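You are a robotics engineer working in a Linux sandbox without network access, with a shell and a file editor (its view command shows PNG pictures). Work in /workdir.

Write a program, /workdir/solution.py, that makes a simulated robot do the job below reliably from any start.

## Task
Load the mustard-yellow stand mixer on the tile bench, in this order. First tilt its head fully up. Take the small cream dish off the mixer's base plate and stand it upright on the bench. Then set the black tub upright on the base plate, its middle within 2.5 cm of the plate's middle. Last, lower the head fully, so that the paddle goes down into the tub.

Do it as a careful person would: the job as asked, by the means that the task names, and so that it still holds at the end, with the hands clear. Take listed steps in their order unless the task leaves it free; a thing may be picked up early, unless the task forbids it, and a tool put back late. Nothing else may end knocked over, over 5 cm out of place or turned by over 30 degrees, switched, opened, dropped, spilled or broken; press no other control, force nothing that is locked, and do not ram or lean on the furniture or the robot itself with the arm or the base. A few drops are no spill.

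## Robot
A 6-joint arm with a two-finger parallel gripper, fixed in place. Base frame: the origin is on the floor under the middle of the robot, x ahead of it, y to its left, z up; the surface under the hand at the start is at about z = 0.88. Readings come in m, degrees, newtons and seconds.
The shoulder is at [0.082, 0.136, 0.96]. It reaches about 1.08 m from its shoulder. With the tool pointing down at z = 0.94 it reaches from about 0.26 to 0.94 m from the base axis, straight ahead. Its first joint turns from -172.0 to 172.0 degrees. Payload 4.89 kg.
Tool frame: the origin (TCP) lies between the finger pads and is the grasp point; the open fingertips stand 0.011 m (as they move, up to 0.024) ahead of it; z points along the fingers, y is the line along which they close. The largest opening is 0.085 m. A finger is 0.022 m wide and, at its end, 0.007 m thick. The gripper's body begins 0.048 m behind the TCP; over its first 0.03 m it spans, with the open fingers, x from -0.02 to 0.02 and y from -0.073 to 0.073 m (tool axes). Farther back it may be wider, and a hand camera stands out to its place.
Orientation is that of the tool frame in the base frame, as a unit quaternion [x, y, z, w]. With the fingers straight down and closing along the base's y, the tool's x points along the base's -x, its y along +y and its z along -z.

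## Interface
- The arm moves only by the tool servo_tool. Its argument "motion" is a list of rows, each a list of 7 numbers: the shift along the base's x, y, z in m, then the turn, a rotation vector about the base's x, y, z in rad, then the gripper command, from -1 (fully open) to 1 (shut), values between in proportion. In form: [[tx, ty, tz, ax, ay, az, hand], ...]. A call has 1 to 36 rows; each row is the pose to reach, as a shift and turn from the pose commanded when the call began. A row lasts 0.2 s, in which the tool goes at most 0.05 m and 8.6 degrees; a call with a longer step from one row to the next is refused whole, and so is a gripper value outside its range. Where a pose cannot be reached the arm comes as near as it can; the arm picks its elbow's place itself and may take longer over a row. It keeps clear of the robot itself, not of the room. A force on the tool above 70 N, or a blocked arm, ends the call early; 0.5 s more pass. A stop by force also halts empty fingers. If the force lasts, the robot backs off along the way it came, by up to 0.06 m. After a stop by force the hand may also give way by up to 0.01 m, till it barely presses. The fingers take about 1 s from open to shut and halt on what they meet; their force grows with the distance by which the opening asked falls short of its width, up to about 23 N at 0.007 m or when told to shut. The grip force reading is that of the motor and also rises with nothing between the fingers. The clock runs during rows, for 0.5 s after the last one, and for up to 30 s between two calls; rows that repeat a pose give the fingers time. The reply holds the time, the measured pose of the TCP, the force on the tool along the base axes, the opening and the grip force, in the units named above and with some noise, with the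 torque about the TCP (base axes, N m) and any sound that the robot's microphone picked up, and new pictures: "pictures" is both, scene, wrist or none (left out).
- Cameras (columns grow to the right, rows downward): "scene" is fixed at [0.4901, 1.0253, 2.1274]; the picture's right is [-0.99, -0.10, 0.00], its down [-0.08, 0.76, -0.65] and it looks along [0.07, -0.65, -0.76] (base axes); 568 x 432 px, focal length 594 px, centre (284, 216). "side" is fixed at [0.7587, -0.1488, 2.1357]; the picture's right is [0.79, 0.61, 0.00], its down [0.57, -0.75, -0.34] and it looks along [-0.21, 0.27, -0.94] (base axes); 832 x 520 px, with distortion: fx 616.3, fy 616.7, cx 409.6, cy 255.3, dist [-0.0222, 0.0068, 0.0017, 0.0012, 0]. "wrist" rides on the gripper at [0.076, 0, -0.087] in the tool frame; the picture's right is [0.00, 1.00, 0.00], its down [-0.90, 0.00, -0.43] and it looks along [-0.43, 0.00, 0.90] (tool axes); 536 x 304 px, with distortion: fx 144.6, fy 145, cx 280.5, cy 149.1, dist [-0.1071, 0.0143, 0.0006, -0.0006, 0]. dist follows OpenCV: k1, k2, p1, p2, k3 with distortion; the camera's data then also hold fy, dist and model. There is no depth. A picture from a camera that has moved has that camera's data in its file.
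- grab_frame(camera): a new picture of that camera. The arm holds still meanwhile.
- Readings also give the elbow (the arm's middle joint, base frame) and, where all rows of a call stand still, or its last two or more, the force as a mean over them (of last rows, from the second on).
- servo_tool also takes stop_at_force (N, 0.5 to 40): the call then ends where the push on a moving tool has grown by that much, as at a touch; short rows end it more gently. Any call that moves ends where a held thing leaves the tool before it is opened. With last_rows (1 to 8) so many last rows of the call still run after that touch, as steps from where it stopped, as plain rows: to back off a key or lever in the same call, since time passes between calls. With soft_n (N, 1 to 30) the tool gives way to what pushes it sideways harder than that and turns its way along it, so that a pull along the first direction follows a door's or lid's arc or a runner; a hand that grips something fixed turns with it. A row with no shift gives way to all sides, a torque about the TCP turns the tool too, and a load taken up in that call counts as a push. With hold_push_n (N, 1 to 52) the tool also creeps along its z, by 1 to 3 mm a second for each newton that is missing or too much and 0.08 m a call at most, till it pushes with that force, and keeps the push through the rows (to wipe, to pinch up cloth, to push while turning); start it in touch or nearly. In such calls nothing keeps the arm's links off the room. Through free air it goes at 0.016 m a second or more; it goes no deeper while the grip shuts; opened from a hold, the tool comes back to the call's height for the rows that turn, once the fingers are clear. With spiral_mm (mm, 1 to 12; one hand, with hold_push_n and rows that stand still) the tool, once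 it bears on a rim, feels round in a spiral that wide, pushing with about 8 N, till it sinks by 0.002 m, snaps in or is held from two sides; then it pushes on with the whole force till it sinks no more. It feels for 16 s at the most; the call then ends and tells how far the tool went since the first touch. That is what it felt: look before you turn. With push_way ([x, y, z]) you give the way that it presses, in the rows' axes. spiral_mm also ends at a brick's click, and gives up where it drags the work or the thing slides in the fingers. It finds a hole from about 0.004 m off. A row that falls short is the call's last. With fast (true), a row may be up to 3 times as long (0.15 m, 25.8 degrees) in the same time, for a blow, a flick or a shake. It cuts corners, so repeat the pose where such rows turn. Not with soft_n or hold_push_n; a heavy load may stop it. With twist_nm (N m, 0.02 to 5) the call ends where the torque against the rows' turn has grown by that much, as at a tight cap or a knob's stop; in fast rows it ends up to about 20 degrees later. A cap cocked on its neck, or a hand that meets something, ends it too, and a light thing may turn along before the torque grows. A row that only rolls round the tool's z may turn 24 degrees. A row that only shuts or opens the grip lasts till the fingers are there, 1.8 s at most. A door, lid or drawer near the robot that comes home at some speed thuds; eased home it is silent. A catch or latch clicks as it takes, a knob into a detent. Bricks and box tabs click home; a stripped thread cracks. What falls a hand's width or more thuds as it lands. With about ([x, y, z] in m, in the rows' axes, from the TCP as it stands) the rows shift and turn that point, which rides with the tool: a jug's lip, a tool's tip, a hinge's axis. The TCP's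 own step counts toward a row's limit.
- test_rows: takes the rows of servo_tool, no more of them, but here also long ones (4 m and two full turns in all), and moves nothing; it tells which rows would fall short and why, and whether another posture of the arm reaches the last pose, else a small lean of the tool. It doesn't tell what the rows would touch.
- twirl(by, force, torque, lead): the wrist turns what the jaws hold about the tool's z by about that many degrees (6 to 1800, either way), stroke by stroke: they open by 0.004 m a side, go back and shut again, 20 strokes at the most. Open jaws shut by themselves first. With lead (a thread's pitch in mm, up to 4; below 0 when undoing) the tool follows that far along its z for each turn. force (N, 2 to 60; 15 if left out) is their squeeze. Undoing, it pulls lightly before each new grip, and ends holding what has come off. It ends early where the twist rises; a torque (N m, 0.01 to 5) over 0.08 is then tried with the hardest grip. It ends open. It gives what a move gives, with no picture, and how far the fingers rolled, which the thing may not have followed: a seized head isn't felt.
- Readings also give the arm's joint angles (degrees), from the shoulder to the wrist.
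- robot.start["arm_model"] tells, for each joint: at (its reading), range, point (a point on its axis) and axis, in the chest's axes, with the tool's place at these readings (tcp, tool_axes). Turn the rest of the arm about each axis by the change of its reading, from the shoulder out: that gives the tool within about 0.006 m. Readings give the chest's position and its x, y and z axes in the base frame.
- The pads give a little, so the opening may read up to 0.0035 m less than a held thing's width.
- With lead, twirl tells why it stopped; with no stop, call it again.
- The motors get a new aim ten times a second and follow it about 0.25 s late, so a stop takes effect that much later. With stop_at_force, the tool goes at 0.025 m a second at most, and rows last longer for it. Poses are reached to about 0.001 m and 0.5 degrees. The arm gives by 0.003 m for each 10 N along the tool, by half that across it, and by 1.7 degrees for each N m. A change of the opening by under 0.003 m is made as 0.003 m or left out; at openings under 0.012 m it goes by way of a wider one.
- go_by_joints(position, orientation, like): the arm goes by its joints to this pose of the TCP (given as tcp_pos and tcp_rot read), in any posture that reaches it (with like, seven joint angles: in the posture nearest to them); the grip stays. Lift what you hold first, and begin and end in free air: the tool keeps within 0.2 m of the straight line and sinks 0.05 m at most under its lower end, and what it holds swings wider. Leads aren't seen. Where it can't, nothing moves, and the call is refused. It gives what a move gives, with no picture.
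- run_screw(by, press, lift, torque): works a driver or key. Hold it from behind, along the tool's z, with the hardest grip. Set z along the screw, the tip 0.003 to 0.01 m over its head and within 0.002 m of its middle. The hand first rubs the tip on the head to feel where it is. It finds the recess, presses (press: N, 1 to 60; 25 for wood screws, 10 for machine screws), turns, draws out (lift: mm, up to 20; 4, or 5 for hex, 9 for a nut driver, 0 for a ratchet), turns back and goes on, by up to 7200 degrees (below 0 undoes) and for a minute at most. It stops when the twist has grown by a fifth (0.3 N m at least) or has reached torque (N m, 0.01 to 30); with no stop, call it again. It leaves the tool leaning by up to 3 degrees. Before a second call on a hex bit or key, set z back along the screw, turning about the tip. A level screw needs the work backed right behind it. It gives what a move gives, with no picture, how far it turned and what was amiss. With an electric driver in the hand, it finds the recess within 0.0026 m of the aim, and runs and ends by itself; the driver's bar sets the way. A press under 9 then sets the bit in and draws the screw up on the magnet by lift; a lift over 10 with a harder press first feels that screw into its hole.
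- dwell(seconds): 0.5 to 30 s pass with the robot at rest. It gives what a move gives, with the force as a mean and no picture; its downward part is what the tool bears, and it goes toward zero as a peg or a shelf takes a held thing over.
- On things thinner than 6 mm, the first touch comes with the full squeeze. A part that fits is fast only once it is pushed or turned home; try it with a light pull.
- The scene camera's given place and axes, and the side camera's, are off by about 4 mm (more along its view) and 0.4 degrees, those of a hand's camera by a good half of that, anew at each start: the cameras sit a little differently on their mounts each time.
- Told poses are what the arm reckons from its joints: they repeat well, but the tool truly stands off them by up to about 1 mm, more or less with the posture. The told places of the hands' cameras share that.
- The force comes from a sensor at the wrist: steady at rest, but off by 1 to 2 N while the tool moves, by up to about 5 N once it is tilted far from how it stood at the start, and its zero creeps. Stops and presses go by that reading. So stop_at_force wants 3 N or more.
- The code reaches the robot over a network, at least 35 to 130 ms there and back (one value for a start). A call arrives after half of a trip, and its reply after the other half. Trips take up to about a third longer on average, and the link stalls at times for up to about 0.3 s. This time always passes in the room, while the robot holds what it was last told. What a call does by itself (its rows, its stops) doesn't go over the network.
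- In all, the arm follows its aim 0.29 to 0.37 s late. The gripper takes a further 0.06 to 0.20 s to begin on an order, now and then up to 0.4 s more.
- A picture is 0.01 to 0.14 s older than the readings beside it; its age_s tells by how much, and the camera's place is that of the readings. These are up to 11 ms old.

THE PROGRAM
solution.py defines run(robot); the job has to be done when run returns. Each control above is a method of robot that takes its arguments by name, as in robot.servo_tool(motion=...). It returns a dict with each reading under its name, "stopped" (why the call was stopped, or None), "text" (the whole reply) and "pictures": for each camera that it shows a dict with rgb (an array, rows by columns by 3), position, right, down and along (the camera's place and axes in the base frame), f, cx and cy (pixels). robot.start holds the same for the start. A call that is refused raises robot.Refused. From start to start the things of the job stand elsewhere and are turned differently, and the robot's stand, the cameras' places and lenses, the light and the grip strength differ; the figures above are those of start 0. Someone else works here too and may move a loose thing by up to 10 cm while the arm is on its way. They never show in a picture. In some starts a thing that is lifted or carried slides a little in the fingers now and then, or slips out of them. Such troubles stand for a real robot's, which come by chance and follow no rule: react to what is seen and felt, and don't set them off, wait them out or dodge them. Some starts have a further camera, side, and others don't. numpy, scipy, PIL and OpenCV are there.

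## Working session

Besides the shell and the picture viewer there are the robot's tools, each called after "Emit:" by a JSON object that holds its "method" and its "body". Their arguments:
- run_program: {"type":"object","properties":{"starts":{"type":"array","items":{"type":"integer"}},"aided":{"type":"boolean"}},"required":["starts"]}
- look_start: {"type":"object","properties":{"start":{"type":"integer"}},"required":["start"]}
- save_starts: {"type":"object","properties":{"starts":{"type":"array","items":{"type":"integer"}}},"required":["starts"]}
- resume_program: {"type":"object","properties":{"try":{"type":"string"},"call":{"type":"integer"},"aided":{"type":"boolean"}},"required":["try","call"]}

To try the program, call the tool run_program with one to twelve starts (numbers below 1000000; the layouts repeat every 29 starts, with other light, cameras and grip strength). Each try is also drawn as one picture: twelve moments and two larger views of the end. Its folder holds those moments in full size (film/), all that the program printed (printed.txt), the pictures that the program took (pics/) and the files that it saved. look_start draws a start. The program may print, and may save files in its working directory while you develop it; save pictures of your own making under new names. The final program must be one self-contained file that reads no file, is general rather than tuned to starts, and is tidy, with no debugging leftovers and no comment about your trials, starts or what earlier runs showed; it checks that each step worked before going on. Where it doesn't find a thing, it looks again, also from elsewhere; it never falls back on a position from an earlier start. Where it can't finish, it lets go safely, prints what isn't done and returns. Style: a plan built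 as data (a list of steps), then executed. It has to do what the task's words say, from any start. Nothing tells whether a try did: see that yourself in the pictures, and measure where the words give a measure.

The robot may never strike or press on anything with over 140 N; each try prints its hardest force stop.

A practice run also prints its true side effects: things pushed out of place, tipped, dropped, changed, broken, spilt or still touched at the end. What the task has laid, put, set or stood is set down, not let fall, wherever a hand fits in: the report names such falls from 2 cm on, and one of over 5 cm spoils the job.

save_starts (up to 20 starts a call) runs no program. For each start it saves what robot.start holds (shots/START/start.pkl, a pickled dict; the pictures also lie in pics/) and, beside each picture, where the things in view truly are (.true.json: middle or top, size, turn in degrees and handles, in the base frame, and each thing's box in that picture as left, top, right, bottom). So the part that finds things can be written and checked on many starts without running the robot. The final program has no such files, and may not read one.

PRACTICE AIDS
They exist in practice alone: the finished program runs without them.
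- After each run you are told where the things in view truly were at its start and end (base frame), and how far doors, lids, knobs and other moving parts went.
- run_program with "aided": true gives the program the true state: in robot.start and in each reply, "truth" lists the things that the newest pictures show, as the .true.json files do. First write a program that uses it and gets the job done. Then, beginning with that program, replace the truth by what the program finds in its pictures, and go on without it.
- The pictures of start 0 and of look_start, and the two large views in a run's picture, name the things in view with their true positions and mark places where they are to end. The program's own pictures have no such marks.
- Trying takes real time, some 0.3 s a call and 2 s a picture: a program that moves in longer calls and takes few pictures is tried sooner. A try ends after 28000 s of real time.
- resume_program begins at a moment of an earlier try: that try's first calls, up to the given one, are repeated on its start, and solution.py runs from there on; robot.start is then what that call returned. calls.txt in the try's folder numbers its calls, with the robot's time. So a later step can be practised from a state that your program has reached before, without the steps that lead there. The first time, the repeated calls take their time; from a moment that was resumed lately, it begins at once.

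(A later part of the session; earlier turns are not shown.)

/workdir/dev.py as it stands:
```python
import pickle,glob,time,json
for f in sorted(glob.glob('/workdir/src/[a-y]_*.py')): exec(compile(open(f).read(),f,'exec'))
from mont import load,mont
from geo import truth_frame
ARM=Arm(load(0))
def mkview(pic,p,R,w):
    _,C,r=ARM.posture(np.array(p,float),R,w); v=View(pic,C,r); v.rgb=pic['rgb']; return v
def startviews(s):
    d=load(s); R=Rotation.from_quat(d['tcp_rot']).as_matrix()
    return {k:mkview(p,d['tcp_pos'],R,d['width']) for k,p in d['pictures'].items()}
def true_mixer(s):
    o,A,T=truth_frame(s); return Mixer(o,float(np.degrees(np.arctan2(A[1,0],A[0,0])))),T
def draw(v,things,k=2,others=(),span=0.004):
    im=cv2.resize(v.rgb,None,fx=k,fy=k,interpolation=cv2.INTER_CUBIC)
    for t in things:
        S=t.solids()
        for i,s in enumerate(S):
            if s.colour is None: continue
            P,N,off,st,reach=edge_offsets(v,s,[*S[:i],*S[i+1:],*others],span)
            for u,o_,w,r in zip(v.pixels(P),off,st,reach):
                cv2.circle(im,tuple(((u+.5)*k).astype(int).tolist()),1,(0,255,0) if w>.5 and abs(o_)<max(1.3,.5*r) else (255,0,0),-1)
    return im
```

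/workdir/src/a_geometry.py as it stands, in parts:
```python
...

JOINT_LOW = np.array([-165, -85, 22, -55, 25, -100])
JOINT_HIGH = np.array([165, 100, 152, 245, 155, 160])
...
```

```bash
                raise Trouble("the mixer is not seen from in front of its handle")
            if grip.pose(self.mixer, self.mixer.tilt).backed(STAND_OFF).effort_to(self.hand.aim) < 0.012:
                break
        return view

    def pull_handle(self, grip, goal, rest_force):
        """Follow the handle's arc, yielding across it, until the head is felt to meet its stop."""
        hand, mixer, tilt = self.hand, self.mixer, self.mixer.tilt
        way, give = np.sign(goal - (HEAD_UP + HEAD_DOWN) / 2), np.zeros(3)
        drag, limit = None, 40.0
        while way * (goal - tilt) > -4.0:
            left = way * (goal - tilt) - 2.5
            stride = min(left, 4.0 if drag is None else 8.0) if left > 0.1 else 0.6
            tilts = np.linspace(tilt, tilt + way * stride, int(stride / 0.9) + 2)[1:]
            stopped = hand.follow([grip.pose(mixer, t).shifted(give) for t in tilts], stop_at_force=limit)
            tilt = tilts[-1]
            self.mixer = replace(mixer, tilt=mixer.tilt_at(hand.pose.place))
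            if not hand.holds(0.010, 0.022):
                raise Trouble("the handle slipped out of the fingers")
            if stopped:
                raise Trouble(f"the head was held up: {stopped}")
            force = hand.force - rest_force
            along = way * unit(np.cross(mixer.axes[:, 1], hand.pose.place - mixer.to_base(HINGE)))
            push = -force @ along
            if left > 0.1:
                drag, limit = push, 20.0
                give = np.clip(give + 0.00015 * (force + push * along), -0.008, 0.008)
            elif push > (15.0 if drag is None else drag) + 8.0:
                return
        raise Trouble("the head's stop was not felt")

    def swing_head(self, goal, ready=lambda view: None):
        hand, self.head_at = self.hand, None
        grip = self.planner().handle_grip(STAND_OFF)
        ready(self.face_handle(grip))
        hand.move(grip.pose(self.mixer, self.mixer.tilt).backed(0.04))
        rest_force = hand.force
        try:
            if hand.feel_to(grip.pose(self.mixer, self.mixer.tilt), 6.0):
                raise Trouble("the fingers met something on the way to the handle")
            hand.grip(0)
            if not hand.holds(0.010, 0.022):
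                raise Trouble("the fingers missed the handle")
            self.pull_handle(grip, goal, rest_force)
        finally:
            hand.grip(OPENING)
            hand.move(hand.pose.backed(STAND_OFF))
        view = hand.look()
        if not self.refit_mixer([view], x=0.004, y=0.004, yaw=1.0, tilt=5.0) or abs(self.mixer.tilt - goal) > 2.5:
            raise Trouble("the head is not seen at its stop")
        self.mixer, self.head_at = replace(self.mixer, tilt=goal), goal
        return view

    def raise_head(self):
        self.swing_head(HEAD_UP)

    def lower_head(self):
        def ready(view):
            self.sight(TUB, [view], self.vessels[TUB].origin, 0.15)
            if self.tub_miss(TUB_SPOT) > TUB_TOLERANCE + 0.004:
                raise Trouble("the tub is no longer under the paddle")

        view = self.swing_head(HEAD_DOWN, ready)
        self.sight(TUB, [view], self.vessels[TUB].origin, 0.15)

    # -- the dish and the tub

    def lose(self, kind):
        """Give up on the old survey, so that the next try begins with a new one."""
        self.stale = True
        raise Trouble(f"the {kind.name} is not where it was")

    def has_moved(self, kind):
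        """Look at the vessel again; how far it is from where it was last seen."""
        before = self.vessels[kind]
        if not self.sight(kind, [self.hand.look()], before.origin, 0.13):
            self.lose(kind)
        return length(self.vessels[kind].origin - before.origin)

    def hover_over(self, kind, spots):
        """Bring the fingers over the rim, following the vessel until two looks agree on where it is."""
        carry, drift = None, np.inf
        for _ in range(8):
            if drift > 0.012:
                carry, drift = self.planner(kind).carry(self.hand.aim, self.vessels[kind], spots()), 0.0
            self.travel(carry.pinch.pose(self.vessels[kind]).shifted(HOVER * UP))
            moved = self.has_moved(kind)
            if moved < 0.004:
                return carry
            drift += moved
        raise Trouble(f"the {kind.name} does not stand still")

    def move_vessel(self, kind, spots):
        hand = self.hand
        if self.stale or len(self.vessels) < 2:
            self.stale = False
            self.survey()
        if kind not in self.vessels:
            raise Trouble(f"the {kind.name} is nowhere to be seen")
        carry = self.hover_over(kind, spots)
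        try:
            if hand.feel_to(carry.pinch.pose(self.vessels[kind]), 5.0) or self.has_moved(kind) > 0.007:
                raise Trouble(f"the fingers are not astride the {kind.name}'s rim")
            hand.grip(0)
            self.bring(kind, carry)
        finally:
            hand.grip(OPENING)
            hand.move(hand.pose.shifted(HOVER * UP))
        view = hand.look()
        if kind is TUB:
            self.refit_mixer([view], x=0.003, y=0.003, yaw=0.5)
        if not self.sight(kind, [view], self.vessels[kind].origin, 0.13):
            self.lose(kind)

    def bring(self, kind, carry):
        """Lift the pinched vessel, take it along and land it; where it is held up, land it there."""
        hand = self.hand
        if not hand.holds(0.002, 0.022):
            raise Trouble(f"the fingers missed the {kind.name}")
        poses = carry.poses(self.mixer, self.vessels[kind])
        stopped = hand.follow(hand.aim.line_to(poses[0], 0.008, 2.5, eased=True))
        stopped = stopped or hand.follow(poses[1:], stop_at_force=7.0)
        foot = hand.pose.place + hand.pose.axes[:, 1] * (1, 1, 0) * carry.pinch.side * kind.pinch_radius
        foot, axes = self.mixer.resting(kind, foot)
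        self.vessels[kind] = Vessel(kind, foot, axes)
        if hand.holds(0.002, 0.022):
            lowest = foot[2] + kind.height - kind.pinch_depth - 0.012
            hand.feel_to(hand.aim.shifted((lowest - hand.aim.place[2]) * UP), kind.landing_force, 0.0025)
        if stopped:
            raise Trouble(f"the {kind.name} did not get there: {stopped}")

    def dish_spots(self):
        """Bare places on the bench near the plate, out of the tub's way, with their costs."""
        places, bare = self.clutter.cells[..., 0, :], self.clutter.bare_round
        x, y, _ = np.moveaxis(self.mixer.to_local(places), -1, 0)
        room = np.minimum(bare, self.mixer.off_plate(places))
        if TUB in self.vessels:
            way = chain(self.vessels[TUB].origin, self.mixer.to_base(TUB_SPOT), 12)
            room = np.minimum(room, length((places[..., None, :] - way)[..., :2]).min(-1) - TUB.rim - 0.015)
        costs = length(places - self.vessels[DISH].origin) + crowding(room - DISH.rim - 0.005)
        costs[(x < -0.30) | (x > 0.09) | (y > 0.18)] = np.inf
        spots = []
        while len(spots) < 4 and np.isfinite(costs.min()):
            best = np.unravel_index(costs.argmin(), costs.shape)
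            spots.append((costs[best], places[best]))
            costs[length(places - places[best]) < 0.06] = np.inf
        return spots

    def clear_dish(self):
        self.move_vessel(DISH, self.dish_spots)

    def load_tub(self):
        self.move_vessel(TUB, lambda: [(0.0, self.mixer.to_base(TUB_SPOT))])

    # -- what has to hold

    def tub_miss(self, spot):
        return length(self.mixer.to_local(self.vessels[TUB].origin) - spot) if TUB in self.vessels else np.inf

    def mixer_is_found(self):
        return self.mixer is not None

    def head_is_up(self):
        return self.head_at == HEAD_UP

    def dish_is_on_bench(self):
        return DISH in self.vessels and not self.stale and self.mixer.off_plate(self.vessels[DISH].origin) > DISH.rim

    def tub_is_on_plate(self):
        return not self.stale and self.tub_miss(TUB_SPOT) < TUB_TOLERANCE

    def mixer_is_loaded(self):
        return self.head_at == HEAD_DOWN and self.tub_miss(PLATE_TOP * UP) < TASK_TOLERANCE

    stale = True


# ---------------------------------------------------------------- the plan

@dataclass(frozen=True)
class Step:
    words: str
    act: callable
    is_done: callable
    tries: int


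PLAN = [
    Step("find the mixer", Job.find_mixer, Job.mixer_is_found, tries=1),
    Step("tilt the head fully up", Job.raise_head, Job.head_is_up, tries=4),
    Step("stand the dish on the bench", Job.clear_dish, Job.dish_is_on_bench, tries=8),
    Step("set the tub on the plate", Job.load_tub, Job.tub_is_on_plate, tries=8),
    Step("lower the head into the tub", Job.lower_head, Job.mixer_is_loaded, tries=4),
]


def run(robot):
    """Work at the first step that does not hold until the last one does."""
    job, tries_left = Job(robot), {step: step.tries for step in PLAN}
    while not PLAN[-1].is_done(job):
        step = next(step for step in PLAN if not step.is_done(job))
        if not tries_left[step]:
            print("Not done:", "; ".join(later.words for later in PLAN[PLAN.index(step):]))
            return
        tries_left[step] -= 1
        try:
            step.act(job)
        except Trouble as trouble:
            print(f"Trying to {step.words}: {trouble}")
    print("The mixer is loaded.")
EOF
cat > src/z_dev.py <<'EOF'


# ======== development shim (not in the final program)
import pickle as _pk, time as _tm
_SHOTS = []; _J = []
def _f(v, k=1000): return np.round(np.asarray(v, float) * k, 1).tolist()
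def _truth(reply):
    return {t['name']: t for t in reply.get('truth') or []}
_T = {}
def _note(reply):
    for n, t in _truth(reply).items(): _T[n] = t
def _tframe():
    h = _T.get('grout mixer head')
    if not h: return None
    ax = unit(np.array(h['axis'], float)); ex = np.cross(ax, UP); o = np.array(h['pivot']) - 0.19 * ex; o[2] = 0
    return Mixer(o, float(np.degrees(np.arctan2(ex[1], ex[0]))), h['now'])
_look0 = Hand.look
def _look(self, camera="wrist"):
    r = self.robot.grab_frame(camera=camera); pic = r["pictures"][camera]; _note(r)
    j = _J[0]
    _SHOTS.append(dict(cam=camera, pic=pic, p=self.pose.place, R=self.pose.axes, w=self.reading['width'], truth=r.get('truth'), t=r['time_s'],
        mixer=j.mixer and (j.mixer.origin, j.mixer.yaw, j.mixer.tilt), vessels={k.name: (v.origin, v.axes) for k, v in j.vessels.items()}))
    print(f'   look #{len(_SHOTS)-1} {camera}')
    return self.view(pic)
Hand.look = _look
_follow0 = Hand.follow
def _follow(self, poses, **o):
    r = _follow0(self, poses, **o); L = self.reading; m = _J[0].mixer
    print(f"   t{L['time_s']:.1f} n{len(poses)} {o.get('stop_at_force','')} p", _f(m.to_local(self.pose.place) if m else self.pose.place), 'err', _f(length(self.pose.place - poses[-1].place)), 'F', L['contact_force'], 'w', L['width'], L['finger_force'], 'q', [round(x) for x in L['joint angles']], (r or '')[:70])
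    extra = [l for l in L['text'].split('\n') if 'sound' in l or 'heard' in l]
    if extra: print('      ', extra)
    return r
Hand.follow = _follow
def _wrap(cls, name, after):
    f = getattr(cls, name)
    def g(self, *a, **k):
        t0 = _tm.process_time(); r = f(self, *a, **k); after(self, r, _tm.process_time() - t0, *a); return r
    setattr(cls, name, g)
def _mix(self, r, dt, *a):
    t = _tframe(); m = self.mixer
    print('  mixer', r, _f(m.origin[:2]), round(m.yaw, 2), round(m.tilt, 2), ('ERR', _f(t.to_local(m.origin)[:2]), round(m.yaw - t.yaw, 2), round(m.tilt - t.tilt, 2)) if t else '')
_wrap(Job, 'refit_mixer', _mix)
_spot0 = spot_vessel
def spot_vessel(view, kind, mixer, others, around, radius):
    q, v = _spot0(view, kind, mixer, others, around, radius)
    t = _T.get({'dish': 'ramekin', 'tub': 'grout tub'}[kind.name])
    print('  spot', kind.name, radius, round(q, 2), v and (_f(mixer.to_local(v.origin)), round(v.tilt)), ('ERR', _f((v.origin + v.axes[:, 2] * kind.height / 2 - t['centre']) @ mixer.axes), t['tilt']) if t and v else '')
    return q, v
_wrap(Planner, 'carry', lambda s, c, dt, *a: print('  carry', round(c.pinch.heading - s.mixer.yaw), c.pinch.lean, c.pinch.side, '->', round(c.last_heading - s.mixer.yaw), _f(s.mixer.to_local(c.spot)), c.lift, c.bend, f'{dt:.1f}s'))
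_wrap(Planner, 'handle_grip', lambda s, g, dt, *a: print('  grip', g, f'{dt:.1f}s'))
_wrap(Planner, 'route', lambda s, r, dt, *a: print('  route', [_f(s.mixer.to_local(p.place)) for p in r], f'{dt:.1f}s'))
_init0 = Job.__init__
def _init(self, robot):
    _init0(self, robot); _J[:] = [self]; _note(robot.start)
Job.__init__ = _init
_run0 = run
def run(robot):
    import io, contextlib, sys
    class Tee(io.StringIO):
        pass
    buf = Tee()
    try:
        with contextlib.redirect_stdout(buf): _run0(robot)
    finally:
        open('log.txt', 'w').write(buf.getvalue()); _pk.dump(_SHOTS, open('shots.pkl', 'wb'))
        _pk.dump({k: v for k, v in robot.start.items()}, open('start.pkl', 'wb'))
        print('\n'.join(l for l in buf.getvalue().split('\n') if l and not l.startswith(' ')))
EOF
cat > build.sh <<'EOF'
#!/bin/sh
cd /workdir
if [ "$1" = dev ]; then cat src/[a-z]_*.py > solution.py; else cat src/[a-y]_*.py > solution.py; fi
python3 -c "import ast;ast.parse(open('solution.py').read())" && wc solution.py
EOF
chmod +x build.sh
sed -i 's/_,_,C,r=ARM.posture/_,C,r=ARM.posture/' dev.py
python3 - <<'EOF'
p='/workdir/src/a_geometry.py'; s=open(p).read()
s=s.replace('''# Room that the arm stays out of, in mixer axes: the wall behind it and the shelves beside it.
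KEEP_OUT = [((0.27, -1.0, BENCH), (0.5, 1.0, 2.0)), ((0.03, -1.0, 1.28), (0.5, -0.20, 2.0))]''',
'''# Room that the arm stays out of, in mixer axes: the bench under it, the wall behind it, the shelves beside it.
KEEP_OUT = [((-0.40, -1.0, 0.0), (0.5, 1.0, BENCH - 0.03)), ((0.27, -1.0, BENCH), (0.5, 1.0, 2.0)),
            ((0.03, -1.0, 1.28), (0.5, -0.20, 2.0))]''')
open(p,'w').write(s)
EOF
cat > t3.py <<'EOF'
from dev import *
import sys
for s in range(29):
    d=load(s); m,T=true_mixer(s); arm=Arm(d)
    start=Pose(np.array(d['tcp_pos']),Rotation.from_quat(d['tcp_rot']).as_matrix())
    unseen=Block(m.origin,m.axes,(-0.40,-1.0,0.0),(0.5,1.0,BENCH+0.13))
    t0=time.time()
    P=Planner(arm,m,[unseen]); g=P.handle_grip(.1)
    arc=[g.pose(m,t) for t in np.linspace(-2,67,8)]
    lee=arm.posture(np.array([p.place for p in arc]),np.array([p.axes for p in arc]),.04)[0].min()
    r=P.route(start,g.pose(m,0).backed(.1))
    mu=replace(m,tilt=65); P=Planner(arm,mu,[unseen]); here=g.pose(m,65).backed(.1); out=[]
    for place,h,l in LOOKOUTS:
        goal=Pose(m.to_base(place),m.axes@pointing(h,l))
        try: out.append(len(P.route(here,goal))); here=goal
        except Trouble: out.append('X')
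    print(s,np.round(m.to_local(arm.base)[:2],2),g,round(lee),len(r),out,round(time.time()-t0,1))
EOF
python3 t3.py
```

```text
0 [-0.64 -0.28] HandleGrip(low_pitch=20, high_pitch=40, yaw=0) 12 1 [1, 1, 1, 1, 1] 0.3
1 [-0.64 -0.28] HandleGrip(low_pitch=20, high_pitch=40, yaw=0) 12 1 [1, 1, 1, 1, 1] 0.3
2 [-0.64 -0.38] HandleGrip(low_pitch=20, high_pitch=30, yaw=0) 11 1 [1, 1, 1, 'X', 1] 0.2
3 [-0.64 -0.33] HandleGrip(low_pitch=20, high_pitch=35, yaw=0) 13 1 [1, 1, 1, 'X', 1] 0.2
4 [-0.66 -0.24] HandleGrip(low_pitch=20, high_pitch=40, yaw=0) 13 1 [1, 1, 1, 1, 1] 0.2
5 [-0.66 -0.24] HandleGrip(low_pitch=20, high_pitch=40, yaw=0) 13 1 [1, 1, 1, 1, 1] 0.2
6 [-0.64 -0.28] HandleGrip(low_pitch=20, high_pitch=40, yaw=0) 12 1 [1, 1, 1, 1, 1] 0.3
7 [-0.66 -0.34] HandleGrip(low_pitch=20, high_pitch=30, yaw=0) 14 1 [1, 1, 1, 'X', 1] 0.3
8 [-0.69 -0.48] HandleGrip(low_pitch=20, high_pitch=10, yaw=20) 9 1 [1, 1, 'X', 'X', 1] 0.3
9 [-0.69 -0.33] HandleGrip(low_pitch=20, high_pitch=25, yaw=0) 13 1 [1, 1, 1, 1, 1] 0.2
10 [-0.66 -0.29] HandleGrip(low_pitch=20, high_pitch=35, yaw=0) 15 1 [1, 1, 1, 1, 1] 0.2
11 [-0.64 -0.38] HandleGrip(low_pitch=20, high_pitch=30, yaw=0) 12 1 [1, 1, 1, 'X', 1] 0.2
12 [-0.66 -0.24] HandleGrip(low_pitch=20, high_pitch=40, yaw=0) 13 1 [1, 1, 1, 1, 1] 0.2
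13 [-0.66 -0.39] HandleGrip(low_pitch=20, high_pitch=25, yaw=0) 12 1 [1, 1, 1, 'X', 1] 0.3
14 [-0.59 -0.43] HandleGrip(low_pitch=20, high_pitch=35, yaw=0) 7 1 [1, 1, 'X', 'X', 1] 0.2
15 [-0.66 -0.34] HandleGrip(low_pitch=20, high_pitch=30, yaw=0) 14 1 [1, 1, 1, 'X', 1] 0.3
16 [-0.71 -0.37] HandleGrip(low_pitch=20, high_pitch=15, yaw=0) 9 1 [1, 1, 1, 'X', 1] 0.3
17 [-0.66 -0.24] HandleGrip(low_pitch=20, high_pitch=40, yaw=0) 13 1 [1, 1, 1, 1, 1] 0.3
18 [-0.71 -0.44] HandleGrip(low_pitch=20, high_pitch=15, yaw=20) 8 1 [1, 1, 1, 'X', 1] 0.3
19 [-0.64 -0.28] HandleGrip(low_pitch=20, high_pitch=40, yaw=0) 12 1 [1, 1, 1, 1, 1] 0.3
20 [-0.74 -0.38] HandleGrip(low_pitch=20, high_pitch=10, yaw=10) 7 1 [1, 1, 1, 'X', 1] 0.3
21 [-0.66 -0.24] HandleGrip(low_pitch=20, high_pitch=40, yaw=0) 13 1 [1, 1, 1, 1, 1] 0.3
22 [-0.66 -0.24] HandleGrip(low_pitch=20, high_pitch=40, yaw=0) 13 1 [1, 1, 1, 1, 1] 0.3
23 [-0.66 -0.24] HandleGrip(low_pitch=20, high_pitch=40, yaw=0) 13 1 [1, 1, 1, 1, 1] 0.3
24 [-0.71 -0.37] HandleGrip(low_pitch=20, high_pitch=15, yaw=0) 9 1 [1, 1, 1, 'X', 1] 0.3
25 [-0.66 -0.24] HandleGrip(low_pitch=20, high_pitch=40, yaw=0) 13 1 [1, 1, 1, 1, 1] 0.2
26 [-0.71 -0.29] HandleGrip(low_pitch=20, high_pitch=25, yaw=0) 14 1 [1, 1, 1, 1, 1] 0.2
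27 [-0.66 -0.34] HandleGrip(low_pitch=20, high_pitch=30, yaw=0) 14 1 [1, 1, 1, 'X', 1] 0.2
28 [-0.71 -0.29] HandleGrip(low_pitch=20, high_pitch=25, yaw=0) 14 1 [1, 1, 1, 1, 1] 0.2
```

```bash
cd /workdir && sed -i 's/JOINT_LOW = np.array(\[-165, -85, 22, -55, 25, -100\])/JOINT_LOW = np.array([-165, -85, 14, -55, 25, -100])/' src/a_geometry.py && python3 t3.py | awk '{print $1,$4,$5,$6,$7}' | sed -n '9p;17p;19p;21p' && ./build.sh dev
```

```text
8 HandleGrip(low_pitch=20, high_pitch=10, yaw=10) 8
16 HandleGrip(low_pitch=20, high_pitch=20, yaw=0) 11
18 HandleGrip(low_pitch=20, high_pitch=15, yaw=10) 9
20 HandleGrip(low_pitch=20, high_pitch=15, yaw=10) 10
 1131  6625 55554 solution.py
```

Emit:
{"method": "run_program", "body": {"starts": [0], "aided": true}}

```text
start 0: the program crashed; ended at 7 s after 2 calls; force stops 0; side effects: none; picture: runs/005_start0/film.png
truly, at the start (base frame, m): grout mixer head middle [0.758, 0.28, 1.175], turned to -0.0 degrees (shut 0.0, open 65.0); ramekin middle [0.7, 0.28, 0.923], turned 180.0 degrees; tile bench top top [0.65, -0.18, 0.88], turned -90.0 degrees; grout tub middle [0.408, 0.338, 0.928], turned -168.0 degrees; grout mixer base top [0.7, 0.28, 0.9], turned -90.0 degrees; water measuring cup middle [0.332, 0.07, 0.935], turned 180.0 degrees; wall tile middle [0.82, -0.046, 1.364], turned -91.0 degrees; grout sponge middle [0.64, 0.0, 0.903]; wall tile middle [0.821, -0.046, 1.372], turned -90.0 degrees; mixing paddle middle [0.7, 0.28, 1.011], turned to -0.0 degrees (shut 0.0, open 360.0); wall tile middle [0.819, -0.047, 1.38], turned -89.0 degrees; wall tile middle [0.821, -0.048, 1.388], turned -89.0 degrees; wall tile middle [0.82, -0.048, 1.396], turned -89.0 degrees; marked green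 tile middle [0.4, -0.16, 0.884], turned -90.0 degrees; wall tile middle [0.82, -0.219, 1.364], turned -91.0 degrees; wall tile middle [0.823, -0.217, 1.372], turned -89.0 degrees
truly, at the end (base frame, m): grout mixer head middle [0.758, 0.28, 1.175], turned to -0.0 degrees (shut 0.0, open 65.0); ramekin middle [0.7, 0.28, 0.923], turned 180.0 degrees; tile bench top top [0.65, -0.18, 0.88], turned -90.0 degrees; grout tub middle [0.408, 0.338, 0.928], turned -168.0 degrees; grout mixer base top [0.7, 0.28, 0.9], turned -90.0 degrees; mixing paddle middle [0.7, 0.28, 1.011], turned to -0.0 degrees (shut 0.0, open 360.0); water measuring cup middle [0.332, 0.07, 0.935], turned 180.0 degrees; grout sponge middle [0.64, 0.0, 0.903]
truly, parts that move: grout mixer head turns from 0 (shut) to 65 (open) degrees: -0 at the start, -0 to -0 on the way, -0 at the end; mixing paddle turns from 0 (shut) to 360 (open) degrees: -0 at the start, -0 to -0 on the way, -0 at the end

Traceback (most recent call last):
  File "solution.py", line 1127, in run
    with contextlib.redirect_stdout(buf): _run0(robot)
                                          ~~~~~^^^^^^^
  File "solution.py", line 1061, in run
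    step.act(job)
    ~~~~~~~~^^^^^
  File "solution.py", line 909, in raise_head
    self.swing_head(HEAD_UP)
    ~~~~~~~~~~~~~~~^^^^^^^^^
  File "solution.py", line 889, in swing_head
    ready(self.face_handle(grip))
          ~~~~~~~~~~~~~~~~^^^^^^
  File "solution.py", line 849, in face_handle
    before, view = self.mixer, self.hand.look()
                               ~~~~~~~~~~~~~~^^
  File "solution.py", line 1085, in _look
    _SHOTS.append(dict(cam=camera, pic=pic, p=self.pose.place, R=self.pose.axes, w=self.reading['width'], truth=r.get('truth'), t=r['time_s'],
                                                                                                                                  ~^^^^^^^^^^
KeyError: 'time_s'
```

```bash
cd /workdir && wc src/* && sed -i "s/t=r\['time_s'\],/t=self.reading['time_s'],/" src/z_dev.py && ./build.sh dev
```

```text
  326  1824 14233 src/a_geometry.py
  219  1660 12863 src/b_vision.py
  157  1007  8417 src/c_planning.py
  362  1693 16355 src/d_job.py
   67   441  3686 src/z_dev.py
 1131  6625 55554 total
 1131  6625 55565 solution.py
```

Emit:
{"method": "run_program", "body": {"starts": [0], "aided": true}}

```text
start 0: the program ran to its end; ended at 157 s after 79 calls; force stops 0; side effects: none; picture: runs/006_start0/film.png
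truly, at the start (base frame, m): grout mixer head middle [0.758, 0.28, 1.175], turned to -0.0 degrees (shut 0.0, open 65.0); ramekin middle [0.7, 0.28, 0.923], turned 180.0 degrees; tile bench top top [0.65, -0.18, 0.88], turned -90.0 degrees; grout tub middle [0.408, 0.338, 0.928], turned -168.0 degrees; grout mixer base top [0.7, 0.28, 0.9], turned -90.0 degrees; water measuring cup middle [0.332, 0.07, 0.935], turned 180.0 degrees; wall tile middle [0.82, -0.046, 1.364], turned -91.0 degrees; grout sponge middle [0.64, 0.0, 0.903]; wall tile middle [0.821, -0.046, 1.372], turned -90.0 degrees; mixing paddle middle [0.7, 0.28, 1.011], turned to -0.0 degrees (shut 0.0, open 360.0); wall tile middle [0.819, -0.047, 1.38], turned -89.0 degrees; wall tile middle [0.821, -0.048, 1.388], turned -89.0 degrees; wall tile middle [0.82, -0.048, 1.396], turned -89.0 degrees; marked green tile middle [0.4, -0.16, 0.884], turned -90.0 degrees; wall tile middle [0.82, -0.219, 1.364], turned -91.0 degrees; wall tile middle [0.823, -0.217, 1.372], turned -89.0 degrees
truly, at the end (base frame, m): grout mixer head middle [0.758, 0.28, 1.175], turned to -0.0 degrees (shut 0.0, open 65.0); ramekin middle [0.523, 0.13, 0.903], turned -177.0 degrees; tile bench top top [0.65, -0.18, 0.88], turned -90.0 degrees; grout tub middle [0.697, 0.28, 0.948], turned -169.0 degrees; grout mixer base top [0.7, 0.28, 0.9], turned -90.0 degrees; mixing paddle middle [0.7, 0.28, 1.011], turned to -0.0 degrees (shut 0.0, open 360.0); water measuring cup middle [0.332, 0.07, 0.935], turned 180.0 degrees; grout sponge middle [0.64, 0.0, 0.903]
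truly, parts that move: grout mixer head turns from 0 (shut) to 65 (open) degrees: -0 at the start, -0 to 65 on the way, -0 at the end; mixing paddle turns from 0 (shut) to 360 (open) degrees: -0 at the start, -0 to -0 on the way, -0 at the end; grout mixer switch turns from 0 (shut) to 48 (open) degrees: -0 at the start, -0 to -0 on the way, -0 at the end; scoring carriage slides from 0 (shut) to 300 (open) mm: 0 at the start, 0 to 0 on the way, 0 at the end
The mixer is loaded.
```

```bash
cd /workdir && cut -c1-200 runs/006_start0/log.txt
```

```text
  grip HandleGrip(low_pitch=20, high_pitch=40, yaw=0) 0.1s
  route [[-206.8, -0.0, 1215.2]] 0.0s
   t7.4 n22  p [-206.9, -0.0, 1214.8] err 0.4 F [3.6, 4.0, -0.5] w 0.04 0.0 q [30, -9, 0, 126, 183, 118, 101] 
   look #0 wrist
  mixer True [705.2, 277.4] -0.35 -0.02 ('ERR', [5.2, -2.6], np.float64(-0.35), np.float64(-0.02))
   t9.3 n3  p [-150.6, 0.1, 1194.5] err 0.2 F [3.4, 4.0, -0.1] w 0.04 0.1 q [26, -2, 0, 122, 188, 115, 100] 
   t12.0 n10 6.0 p [-113.1, 0.3, 1181.0] err 0.4 F [2.9, 4.0, -0.6] w 0.04 0.1 q [24, 3, 0, 120, 191, 112, 99] 
   t13.5 n1  p [-113.5, 0.5, 1179.9] err 1.3 F [1.0, 3.1, -0.2] w 0.0155 23.0 q [24, 3, 0, 120, 191, 112, 98] 
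   t15.2 n5 40.0 p [-110.3, 0.2, 1197.4] err 4.7 F [-4.8, 3.8, -13.2] w 0.0155 22.7 q [23, 2, 0, 117, 186, 112, 99] 
   t17.9 n9 20.0 p [-98.4, 0.4, 1238.4] err 4.6 F [-5.6, 4.4, -12.5] w 0.0155 22.9 q [22, 0, 0, 111, 175, 110, 99] 
   t20.4 n9 20.0 p [-80.5, 0.6, 1278.2] err 3.5 F [-5.7, 4.4, -11.6] w 0.0155 23.2 q [21, 0, 0, 103, 165, 109, 100] 
   t22.9 n9 20.0 p [-57.9, 0.6, 1314.0] err 3.7 F [-5.4, 3.3, -11.5] w 0.0155 23.1 q [20, 1, 0, 95, 155, 108, 100] 
   t25.4 n9 20.0 p [-29.7, 0.8, 1347.0] err 2.9 F [-6.3, 5.7, -9.2] w 0.0155 22.8 q [19, 4, 0, 85, 146, 106, 100] 
   t27.9 n9 20.0 p [2.3, 1.1, 1375.1] err 2.9 F [-7.2, 3.6, -8.3] w 0.0155 22.6 q [17, 8, 0, 74, 138, 105, 100] 
   t30.4 n9 20.0 p [37.1, 1.0, 1398.4] err 3.7 F [-6.9, 5.4, -5.9] w 0.0155 22.4 q [16, 14, 0, 63, 129, 103, 100] 
   t32.9 n9 20.0 p [76.0, 1.4, 1416.6] err 3.4 F [-6.3, 4.4, -6.2] w 0.0155 22.8 q [15, 21, 0, 49, 120, 101, 100] 
   t34.2 n3 20.0 p [88.7, 1.3, 1421.1] err 3.4 F [-6.2, 5.2, -6.9] w 0.0155 22.3 q [14, 24, 0, 43, 117, 101, 100] 
   t35.1 n1 20.0 p [92.3, 1.4, 1422.2] err 3.0 F [-6.3, 4.3, -5.6] w 0.0155 23.3 q [14, 25, 0, 42, 116, 101, 100] 
   t36.0 n1 20.0 p [94.8, 1.6, 1422.9] err 3.5 F [-7.3, 4.4, -3.5] w 0.0155 22.7 q [14, 25, 0, 41, 116, 101, 100] 
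   t36.9 n1 20.0 p [98.5, 1.5, 1423.9] err 2.9 F [-6.8, 4.0, -4.5] w 0.0155 22.9 q [14, 26, 0, 39, 114, 101, 100] 
   t37.8 n1 20.0 p [100.9, 1.5, 1424.6] err 3.5 F [-10.1, 3.2, -5.6] w 0.0155 22.8 q [14, 27, 0, 38, 114, 101, 100] 
   t38.7 n1 20.0 p [100.9, 1.5, 1424.6] err 6.6 F [-20.0, 3.3, -11.2] w 0.0155 23.0 q [14, 27, 0, 38, 114, 101, 100] 
   t41.5 n1  p [100.9, 1.5, 1424.6] err 6.6 F [2.0, 3.1, 0.5] w 0.0405 0.1 q [14, 27, 0, 38, 114, 101, 100] 
   t43.0 n4  p [24.3, 1.8, 1489.0] err 0.5 F [1.9, 2.9, -0.1] w 0.0405 0.1 q [16, 20, 0, 37, 106, 102, 101] 
   look #1 wrist
  mixer True [704.5, 276.8] -0.35 64.56 ('ERR', [4.5, -3.2], np.float64(-0.35), np.float64(-0.44))
  route [[-240.0, -0.0, 1170.0]] 0.0s
   t47.2 n16  p [-240.0, 0.1, 1170.2] err 0.2 F [-0.8, -1.5, 1.2] w 0.0405 0.0 q [6, -10, 0, 99, 92, 65, 97] 
   look #2 wrist
   look #3 scene
   look #4 side
  route [[-200.0, -280.0, 1200.0]] 0.0s
   t50.4 n11  p [-200.4, -280.2, 1200.0] err 0.4 F [-0.4, -1.5, 0.8] w 0.0405 0.0 q [-30, -7, 0, 88, 68, 69, 58] 
   look #5 wrist
   look #6 scene
   look #7 side
  mixer True [703.1, 277.5] 0.22 65.0 ('ERR', [3.1, -2.5], np.float64(0.22), 0.0)
  spot tub 0.16 0 None 
  spot tub 0.16 0.16 ([74.0, -61.1, 900.0], 0) ('ERR', [368.8, -122.7, 19.5], 0)
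  spot tub 0.45 0.91 ([-291.3, 59.3, 880.0], 0) ('ERR', [3.5, -2.3, -0.5], 0)
  spot tub 0.45 0.48 ([-290.4, 55.6, 880.0], 0) ('ERR', [4.4, -6.1, -0.5], 0)
  spot dish 0.16 0.94 ([-2.0, 0.9, 900.0], 0) ('ERR', [1.1, -1.6, 0.0], 0)
  spot dish 0.16 0.57 ([-1.8, 2.2, 900.0], 0) ('ERR', [1.2, -0.3, 0.0], 0)
  carry 90 34 1 -> 90 [-180.0, -150.0, 880.0] 0.02 0 0.3s
  route [[-200.0, -260.0, 1080.0], [-41.0, 0.9, 1001.0]] 0.5s
   t59.5 n17  p [-41.0, 1.1, 1001.1] err 0.2 F [-1.4, -2.4, 1.1] w 0.0405 0.2 q [1, 20, 0, 94, 114, 56, 91] 
   look #8 wrist
  spot dish 0.13 0.65 ([-2.8, 1.8, 900.0], 0) ('ERR', [0.3, -0.7, 0.0], 0)
   t63.8 n17 5.0 p [-42.3, 1.8, 935.8] err 0.5 F [-0.7, -1.9, 1.0] w 0.0405 0.1 q [1, 24, 0, 99, 123, 56, 91] 
   look #9 wrist
  spot dish 0.13 0.62 ([-2.6, 1.8, 900.0], 0) ('ERR', [0.4, -0.8, 0.0], 0)
   t65.4 n1  p [-41.8, 1.6, 937.1] err 1.1 F [-0.5, -1.4, 2.9] w 0.0107 22.9 q [1, 24, 0, 99, 124, 56, 91] 
   t66.9 n4  p [-42.1, 2.0, 956.2] err 0.5 F [-1.2, -1.8, -1.9] w 0.0105 23.1 q [1, 23, 0, 97, 120, 56, 91] 
   t77.8 n30 7.0 p [-218.8, -149.7, 935.5] err 0.6 F [-1.2, -1.7, -1.1] w 0.0105 23.2 q [-19, -2, 0, 127, 112, 58, 67] 
   t80.4 n13 4.0 p [-219.0, -150.3, 918.5] err 14.5 F [-1.6, -2.7, -0.7] w 0.0105 23.2 q [-20, 0, 0, 129, 116, 58, 67] stopped in row 10: the force on the tool changed by as much as was ask
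   t81.9 n1  p [-219.0, -150.3, 918.5] err 0.0 F [-1.4, -2.5, 0.4] w 0.04 0.1 q [-20, 0, 0, 129, 116, 58, 67] 
   t83.2 n3  p [-219.4, -149.9, 983.9] err 0.7 F [-1.2, -2.6, 1.0] w 0.04 0.1 q [-19, -6, 0, 123, 104, 58, 67] 
   look #10 wrist
  spot dish 0.13 0.67 ([-180.0, -147.8, 880.0], 0) ('ERR', [0.7, -1.0, 0.0], 0)
  carry 45 34 -1 -> 45 [-8.0, -0.0, 900.0] 0.02 0 0.1s
  route [[-200.0, -0.0, 1080.0], [-243.9, 12.0, 1022.0]] 0.2s
   t87.5 n16  p [-243.8, 12.4, 1022.5] err 0.7 F [0.7, -0.7, 1.1] w 0.04 0.1 q [10, -12, 0, 133, 150, 71, 150] 
   look #11 wrist
  spot tub 0.13 0.91 ([-293.1, 58.2, 880.0], 0) ('ERR', [1.7, -3.4, -0.5], 0)
   t91.8 n17 5.0 p [-246.2, 11.0, 956.9] err 0.5 F [0.5, -0.4, 1.4] w 0.0395 0.1 q [10, -5, 0, 139, 163, 71, 150] 
   look #12 wrist
  spot tub 0.13 0.92 ([-293.1, 57.6, 880.0], 0) ('ERR', [1.8, -4.1, -0.5], 0)
   t93.7 n1  p [-245.8, 11.2, 957.4] err 0.5 F [-1.0, 0.2, 2.1] w 0.0092 22.9 q [10, -5, 0, 139, 163, 71, 150] 
   t95.4 n5  p [-245.6, 10.6, 977.4] err 0.6 F [-0.1, -0.4, -3.7] w 0.0073 22.9 q [7, -8, 0, 137, 154, 65, 149] 
   t108.7 n37 7.0 p [39.6, -47.3, 997.1] err 0.2 F [0.0, -0.6, -3.1] w 0.0073 22.6 q [-2, 23, 0, 96, 140, 62, 140] 
   t111.3 n13 6.0 p [40.0, -47.4, 978.9] err 13.9 F [-0.3, -0.6, -1.6] w 0.0073 22.8 q [-2, 24, 0, 97, 141, 61, 140] stopped in row 10: the force on the tool changed by as much as was ask
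   t112.8 n1  p [40.0, -47.4, 978.9] err 0.0 F [0.2, -0.2, 1.4] w 0.04 0.0 q [-2, 24, 0, 98, 142, 61, 140] 
   t114.1 n3  p [39.6, -47.3, 1043.8] err 0.4 F [0.1, -1.2, 0.7] w 0.04 0.0 q [-2, 20, 0, 93, 134, 61, 140] 
   look #13 wrist
  mixer False [703.1, 277.5] 0.22 65.0 ('ERR', [3.1, -2.5], np.float64(0.22), 0.0)
  spot tub 0.13 0.73 ([-3.6, -0.8, 900.0], 0) ('ERR', [2.5, -3.3, -0.5], 0)
  grip HandleGrip(low_pitch=10, high_pitch=40, yaw=0) 0.1s
  route [[-80.0, -130.0, 1220.0], [29.6, 0.0, 1489.2]] 0.1s
   t120.8 n24  p [29.0, 0.2, 1489.6] err 0.7 F [2.3, 2.7, 0.0] w 0.04 0.0 q [16, 20, 0, 38, 107, 102, 100] 
   look #14 wrist
  mixer True [704.7, 276.4] -0.26 64.41 ('ERR', [4.7, -3.6], np.float64(-0.26), np.float64(-0.59))
  spot tub 0.15 0.56 ([-3.5, 2.0, 900.0], 0) ('ERR', [4.2, -1.5, -0.5], 0)
   t122.9 n3  p [72.3, 0.8, 1449.7] err 0.8 F [2.6, 3.2, 0.1] w 0.04 0.1 q [15, 23, 0, 40, 112, 101, 100] 
   t125.8 n11 6.0 p [102.6, 0.2, 1424.2] err 0.6 F [2.1, 3.3, 1.0] w 0.04 0.0 q [14, 26, 0, 39, 115, 101, 99] 
   t127.1 n1  p [102.4, 0.2, 1423.7] err 0.9 F [1.4, 3.5, 0.6] w 0.0155 22.9 q [14, 26, 0, 39, 115, 101, 99] 
   t128.8 n5 40.0 p [84.3, 0.3, 1418.1] err 1.6 F [9.5, 4.0, 3.3] w 0.0155 22.5 q [14, 22, 0, 49, 122, 101, 99] 
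   t131.3 n9 20.0 p [44.8, -0.1, 1401.6] err 1.8 F [8.1, 4.0, 4.5] w 0.0155 22.6 q [16, 14, 0, 64, 133, 103, 99] 
   t133.8 n9 20.0 p [7.9, -0.3, 1380.1] err 2.7 F [6.9, 3.0, 4.4] w 0.0155 23.1 q [17, 8, 0, 77, 144, 105, 99] 
   t136.3 n9 20.0 p [-25.6, -0.4, 1353.3] err 3.4 F [5.4, 3.9, 5.6] w 0.0155 22.5 q [19, 4, 0, 88, 155, 107, 98] 
   t138.8 n9 20.0 p [-54.2, -0.4, 1322.4] err 4.1 F [3.4, 1.7, 6.7] w 0.0155 22.7 q [20, 2, 0, 97, 166, 109, 98] 
   t141.3 n9 20.0 p [-79.0, -0.5, 1287.2] err 4.2 F [3.3, 3.5, 5.0] w 0.0155 23.1 q [22, 1, 0, 106, 177, 110, 97] 
   t143.8 n9 20.0 p [-97.9, -0.6, 1248.7] err 4.0 F [0.4, 2.4, 5.7] w 0.0155 22.9 q [23, 2, 0, 114, 189, 112, 96] 
   t146.3 n9 20.0 p [-111.5, -0.6, 1207.6] err 3.3 F [1.1, 1.8, 4.3] w 0.0155 22.8 q [24, 6, 0, 120, 203, 114, 95] 
   t147.8 n3 20.0 p [-114.0, -0.5, 1198.0] err 3.3 F [1.7, 1.8, 3.7] w 0.0155 22.7 q [24, 7, 0, 121, 206, 114, 94] 
   t148.8 n1 20.0 p [-114.7, -0.8, 1194.1] err 2.6 F [2.0, 4.9, 2.9] w 0.0155 22.7 q [24, 7, 0, 121, 208, 114, 94] 
   t149.7 n1 20.0 p [-115.4, -0.7, 1191.4] err 3.0 F [1.4, 4.9, 3.9] w 0.0155 22.8 q [24, 8, 0, 122, 208, 114, 94] 
   t150.6 n1 20.0 p [-116.0, -0.6, 1188.2] err 2.9 F [1.5, 5.4, 3.1] w 0.0155 22.3 q [24, 8, 0, 122, 210, 114, 94] 
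   t151.5 n1 20.0 p [-116.2, -0.5, 1184.8] err 2.5 F [1.6, 4.7, 3.7] w 0.0155 22.8 q [24, 8, 0, 122, 210, 114, 94] 
   t152.4 n1 20.0 p [-117.0, -0.7, 1182.3] err 3.3 F [1.4, 4.7, 3.8] w 0.0155 22.1 q [24, 9, 0, 122, 211, 114, 94] 
   t153.3 n1 20.0 p [-116.9, -0.8, 1180.5] err 4.4 F [1.9, 5.2, 7.3] w 0.0155 22.8 q [24, 9, 0, 122, 211, 114, 94] 
   t154.2 n1 20.0 p [-116.8, -0.8, 1180.5] err 7.5 F [6.4, 6.3, 16.0] w 0.0155 22.9 q [24, 9, 0, 122, 211, 114, 94] 
   t155.9 n1  p [-116.8, -0.8, 1180.5] err 7.5 F [3.5, 4.3, -0.1] w 0.0405 0.0 q [24, 9, 0, 122, 211, 114, 94] 
   t157.4 n4  p [-216.1, -0.6, 1197.0] err 0.6 F [4.2, 4.5, -0.4] w 0.0405 0.1 q [32, -2, 0, 131, 208, 122, 96] 
   look #15 wrist
  mixer True [704.9, 276.9] -0.43 0.13 ('ERR', [4.9, -3.1], np.float64(-0.43), np.float64(0.13))
  spot tub 0.15 0.74 ([0.3, -1.7, 900.0], 0) ('ERR', [8.2, -4.8, -0.5], 0)
The mixer is loaded.
```

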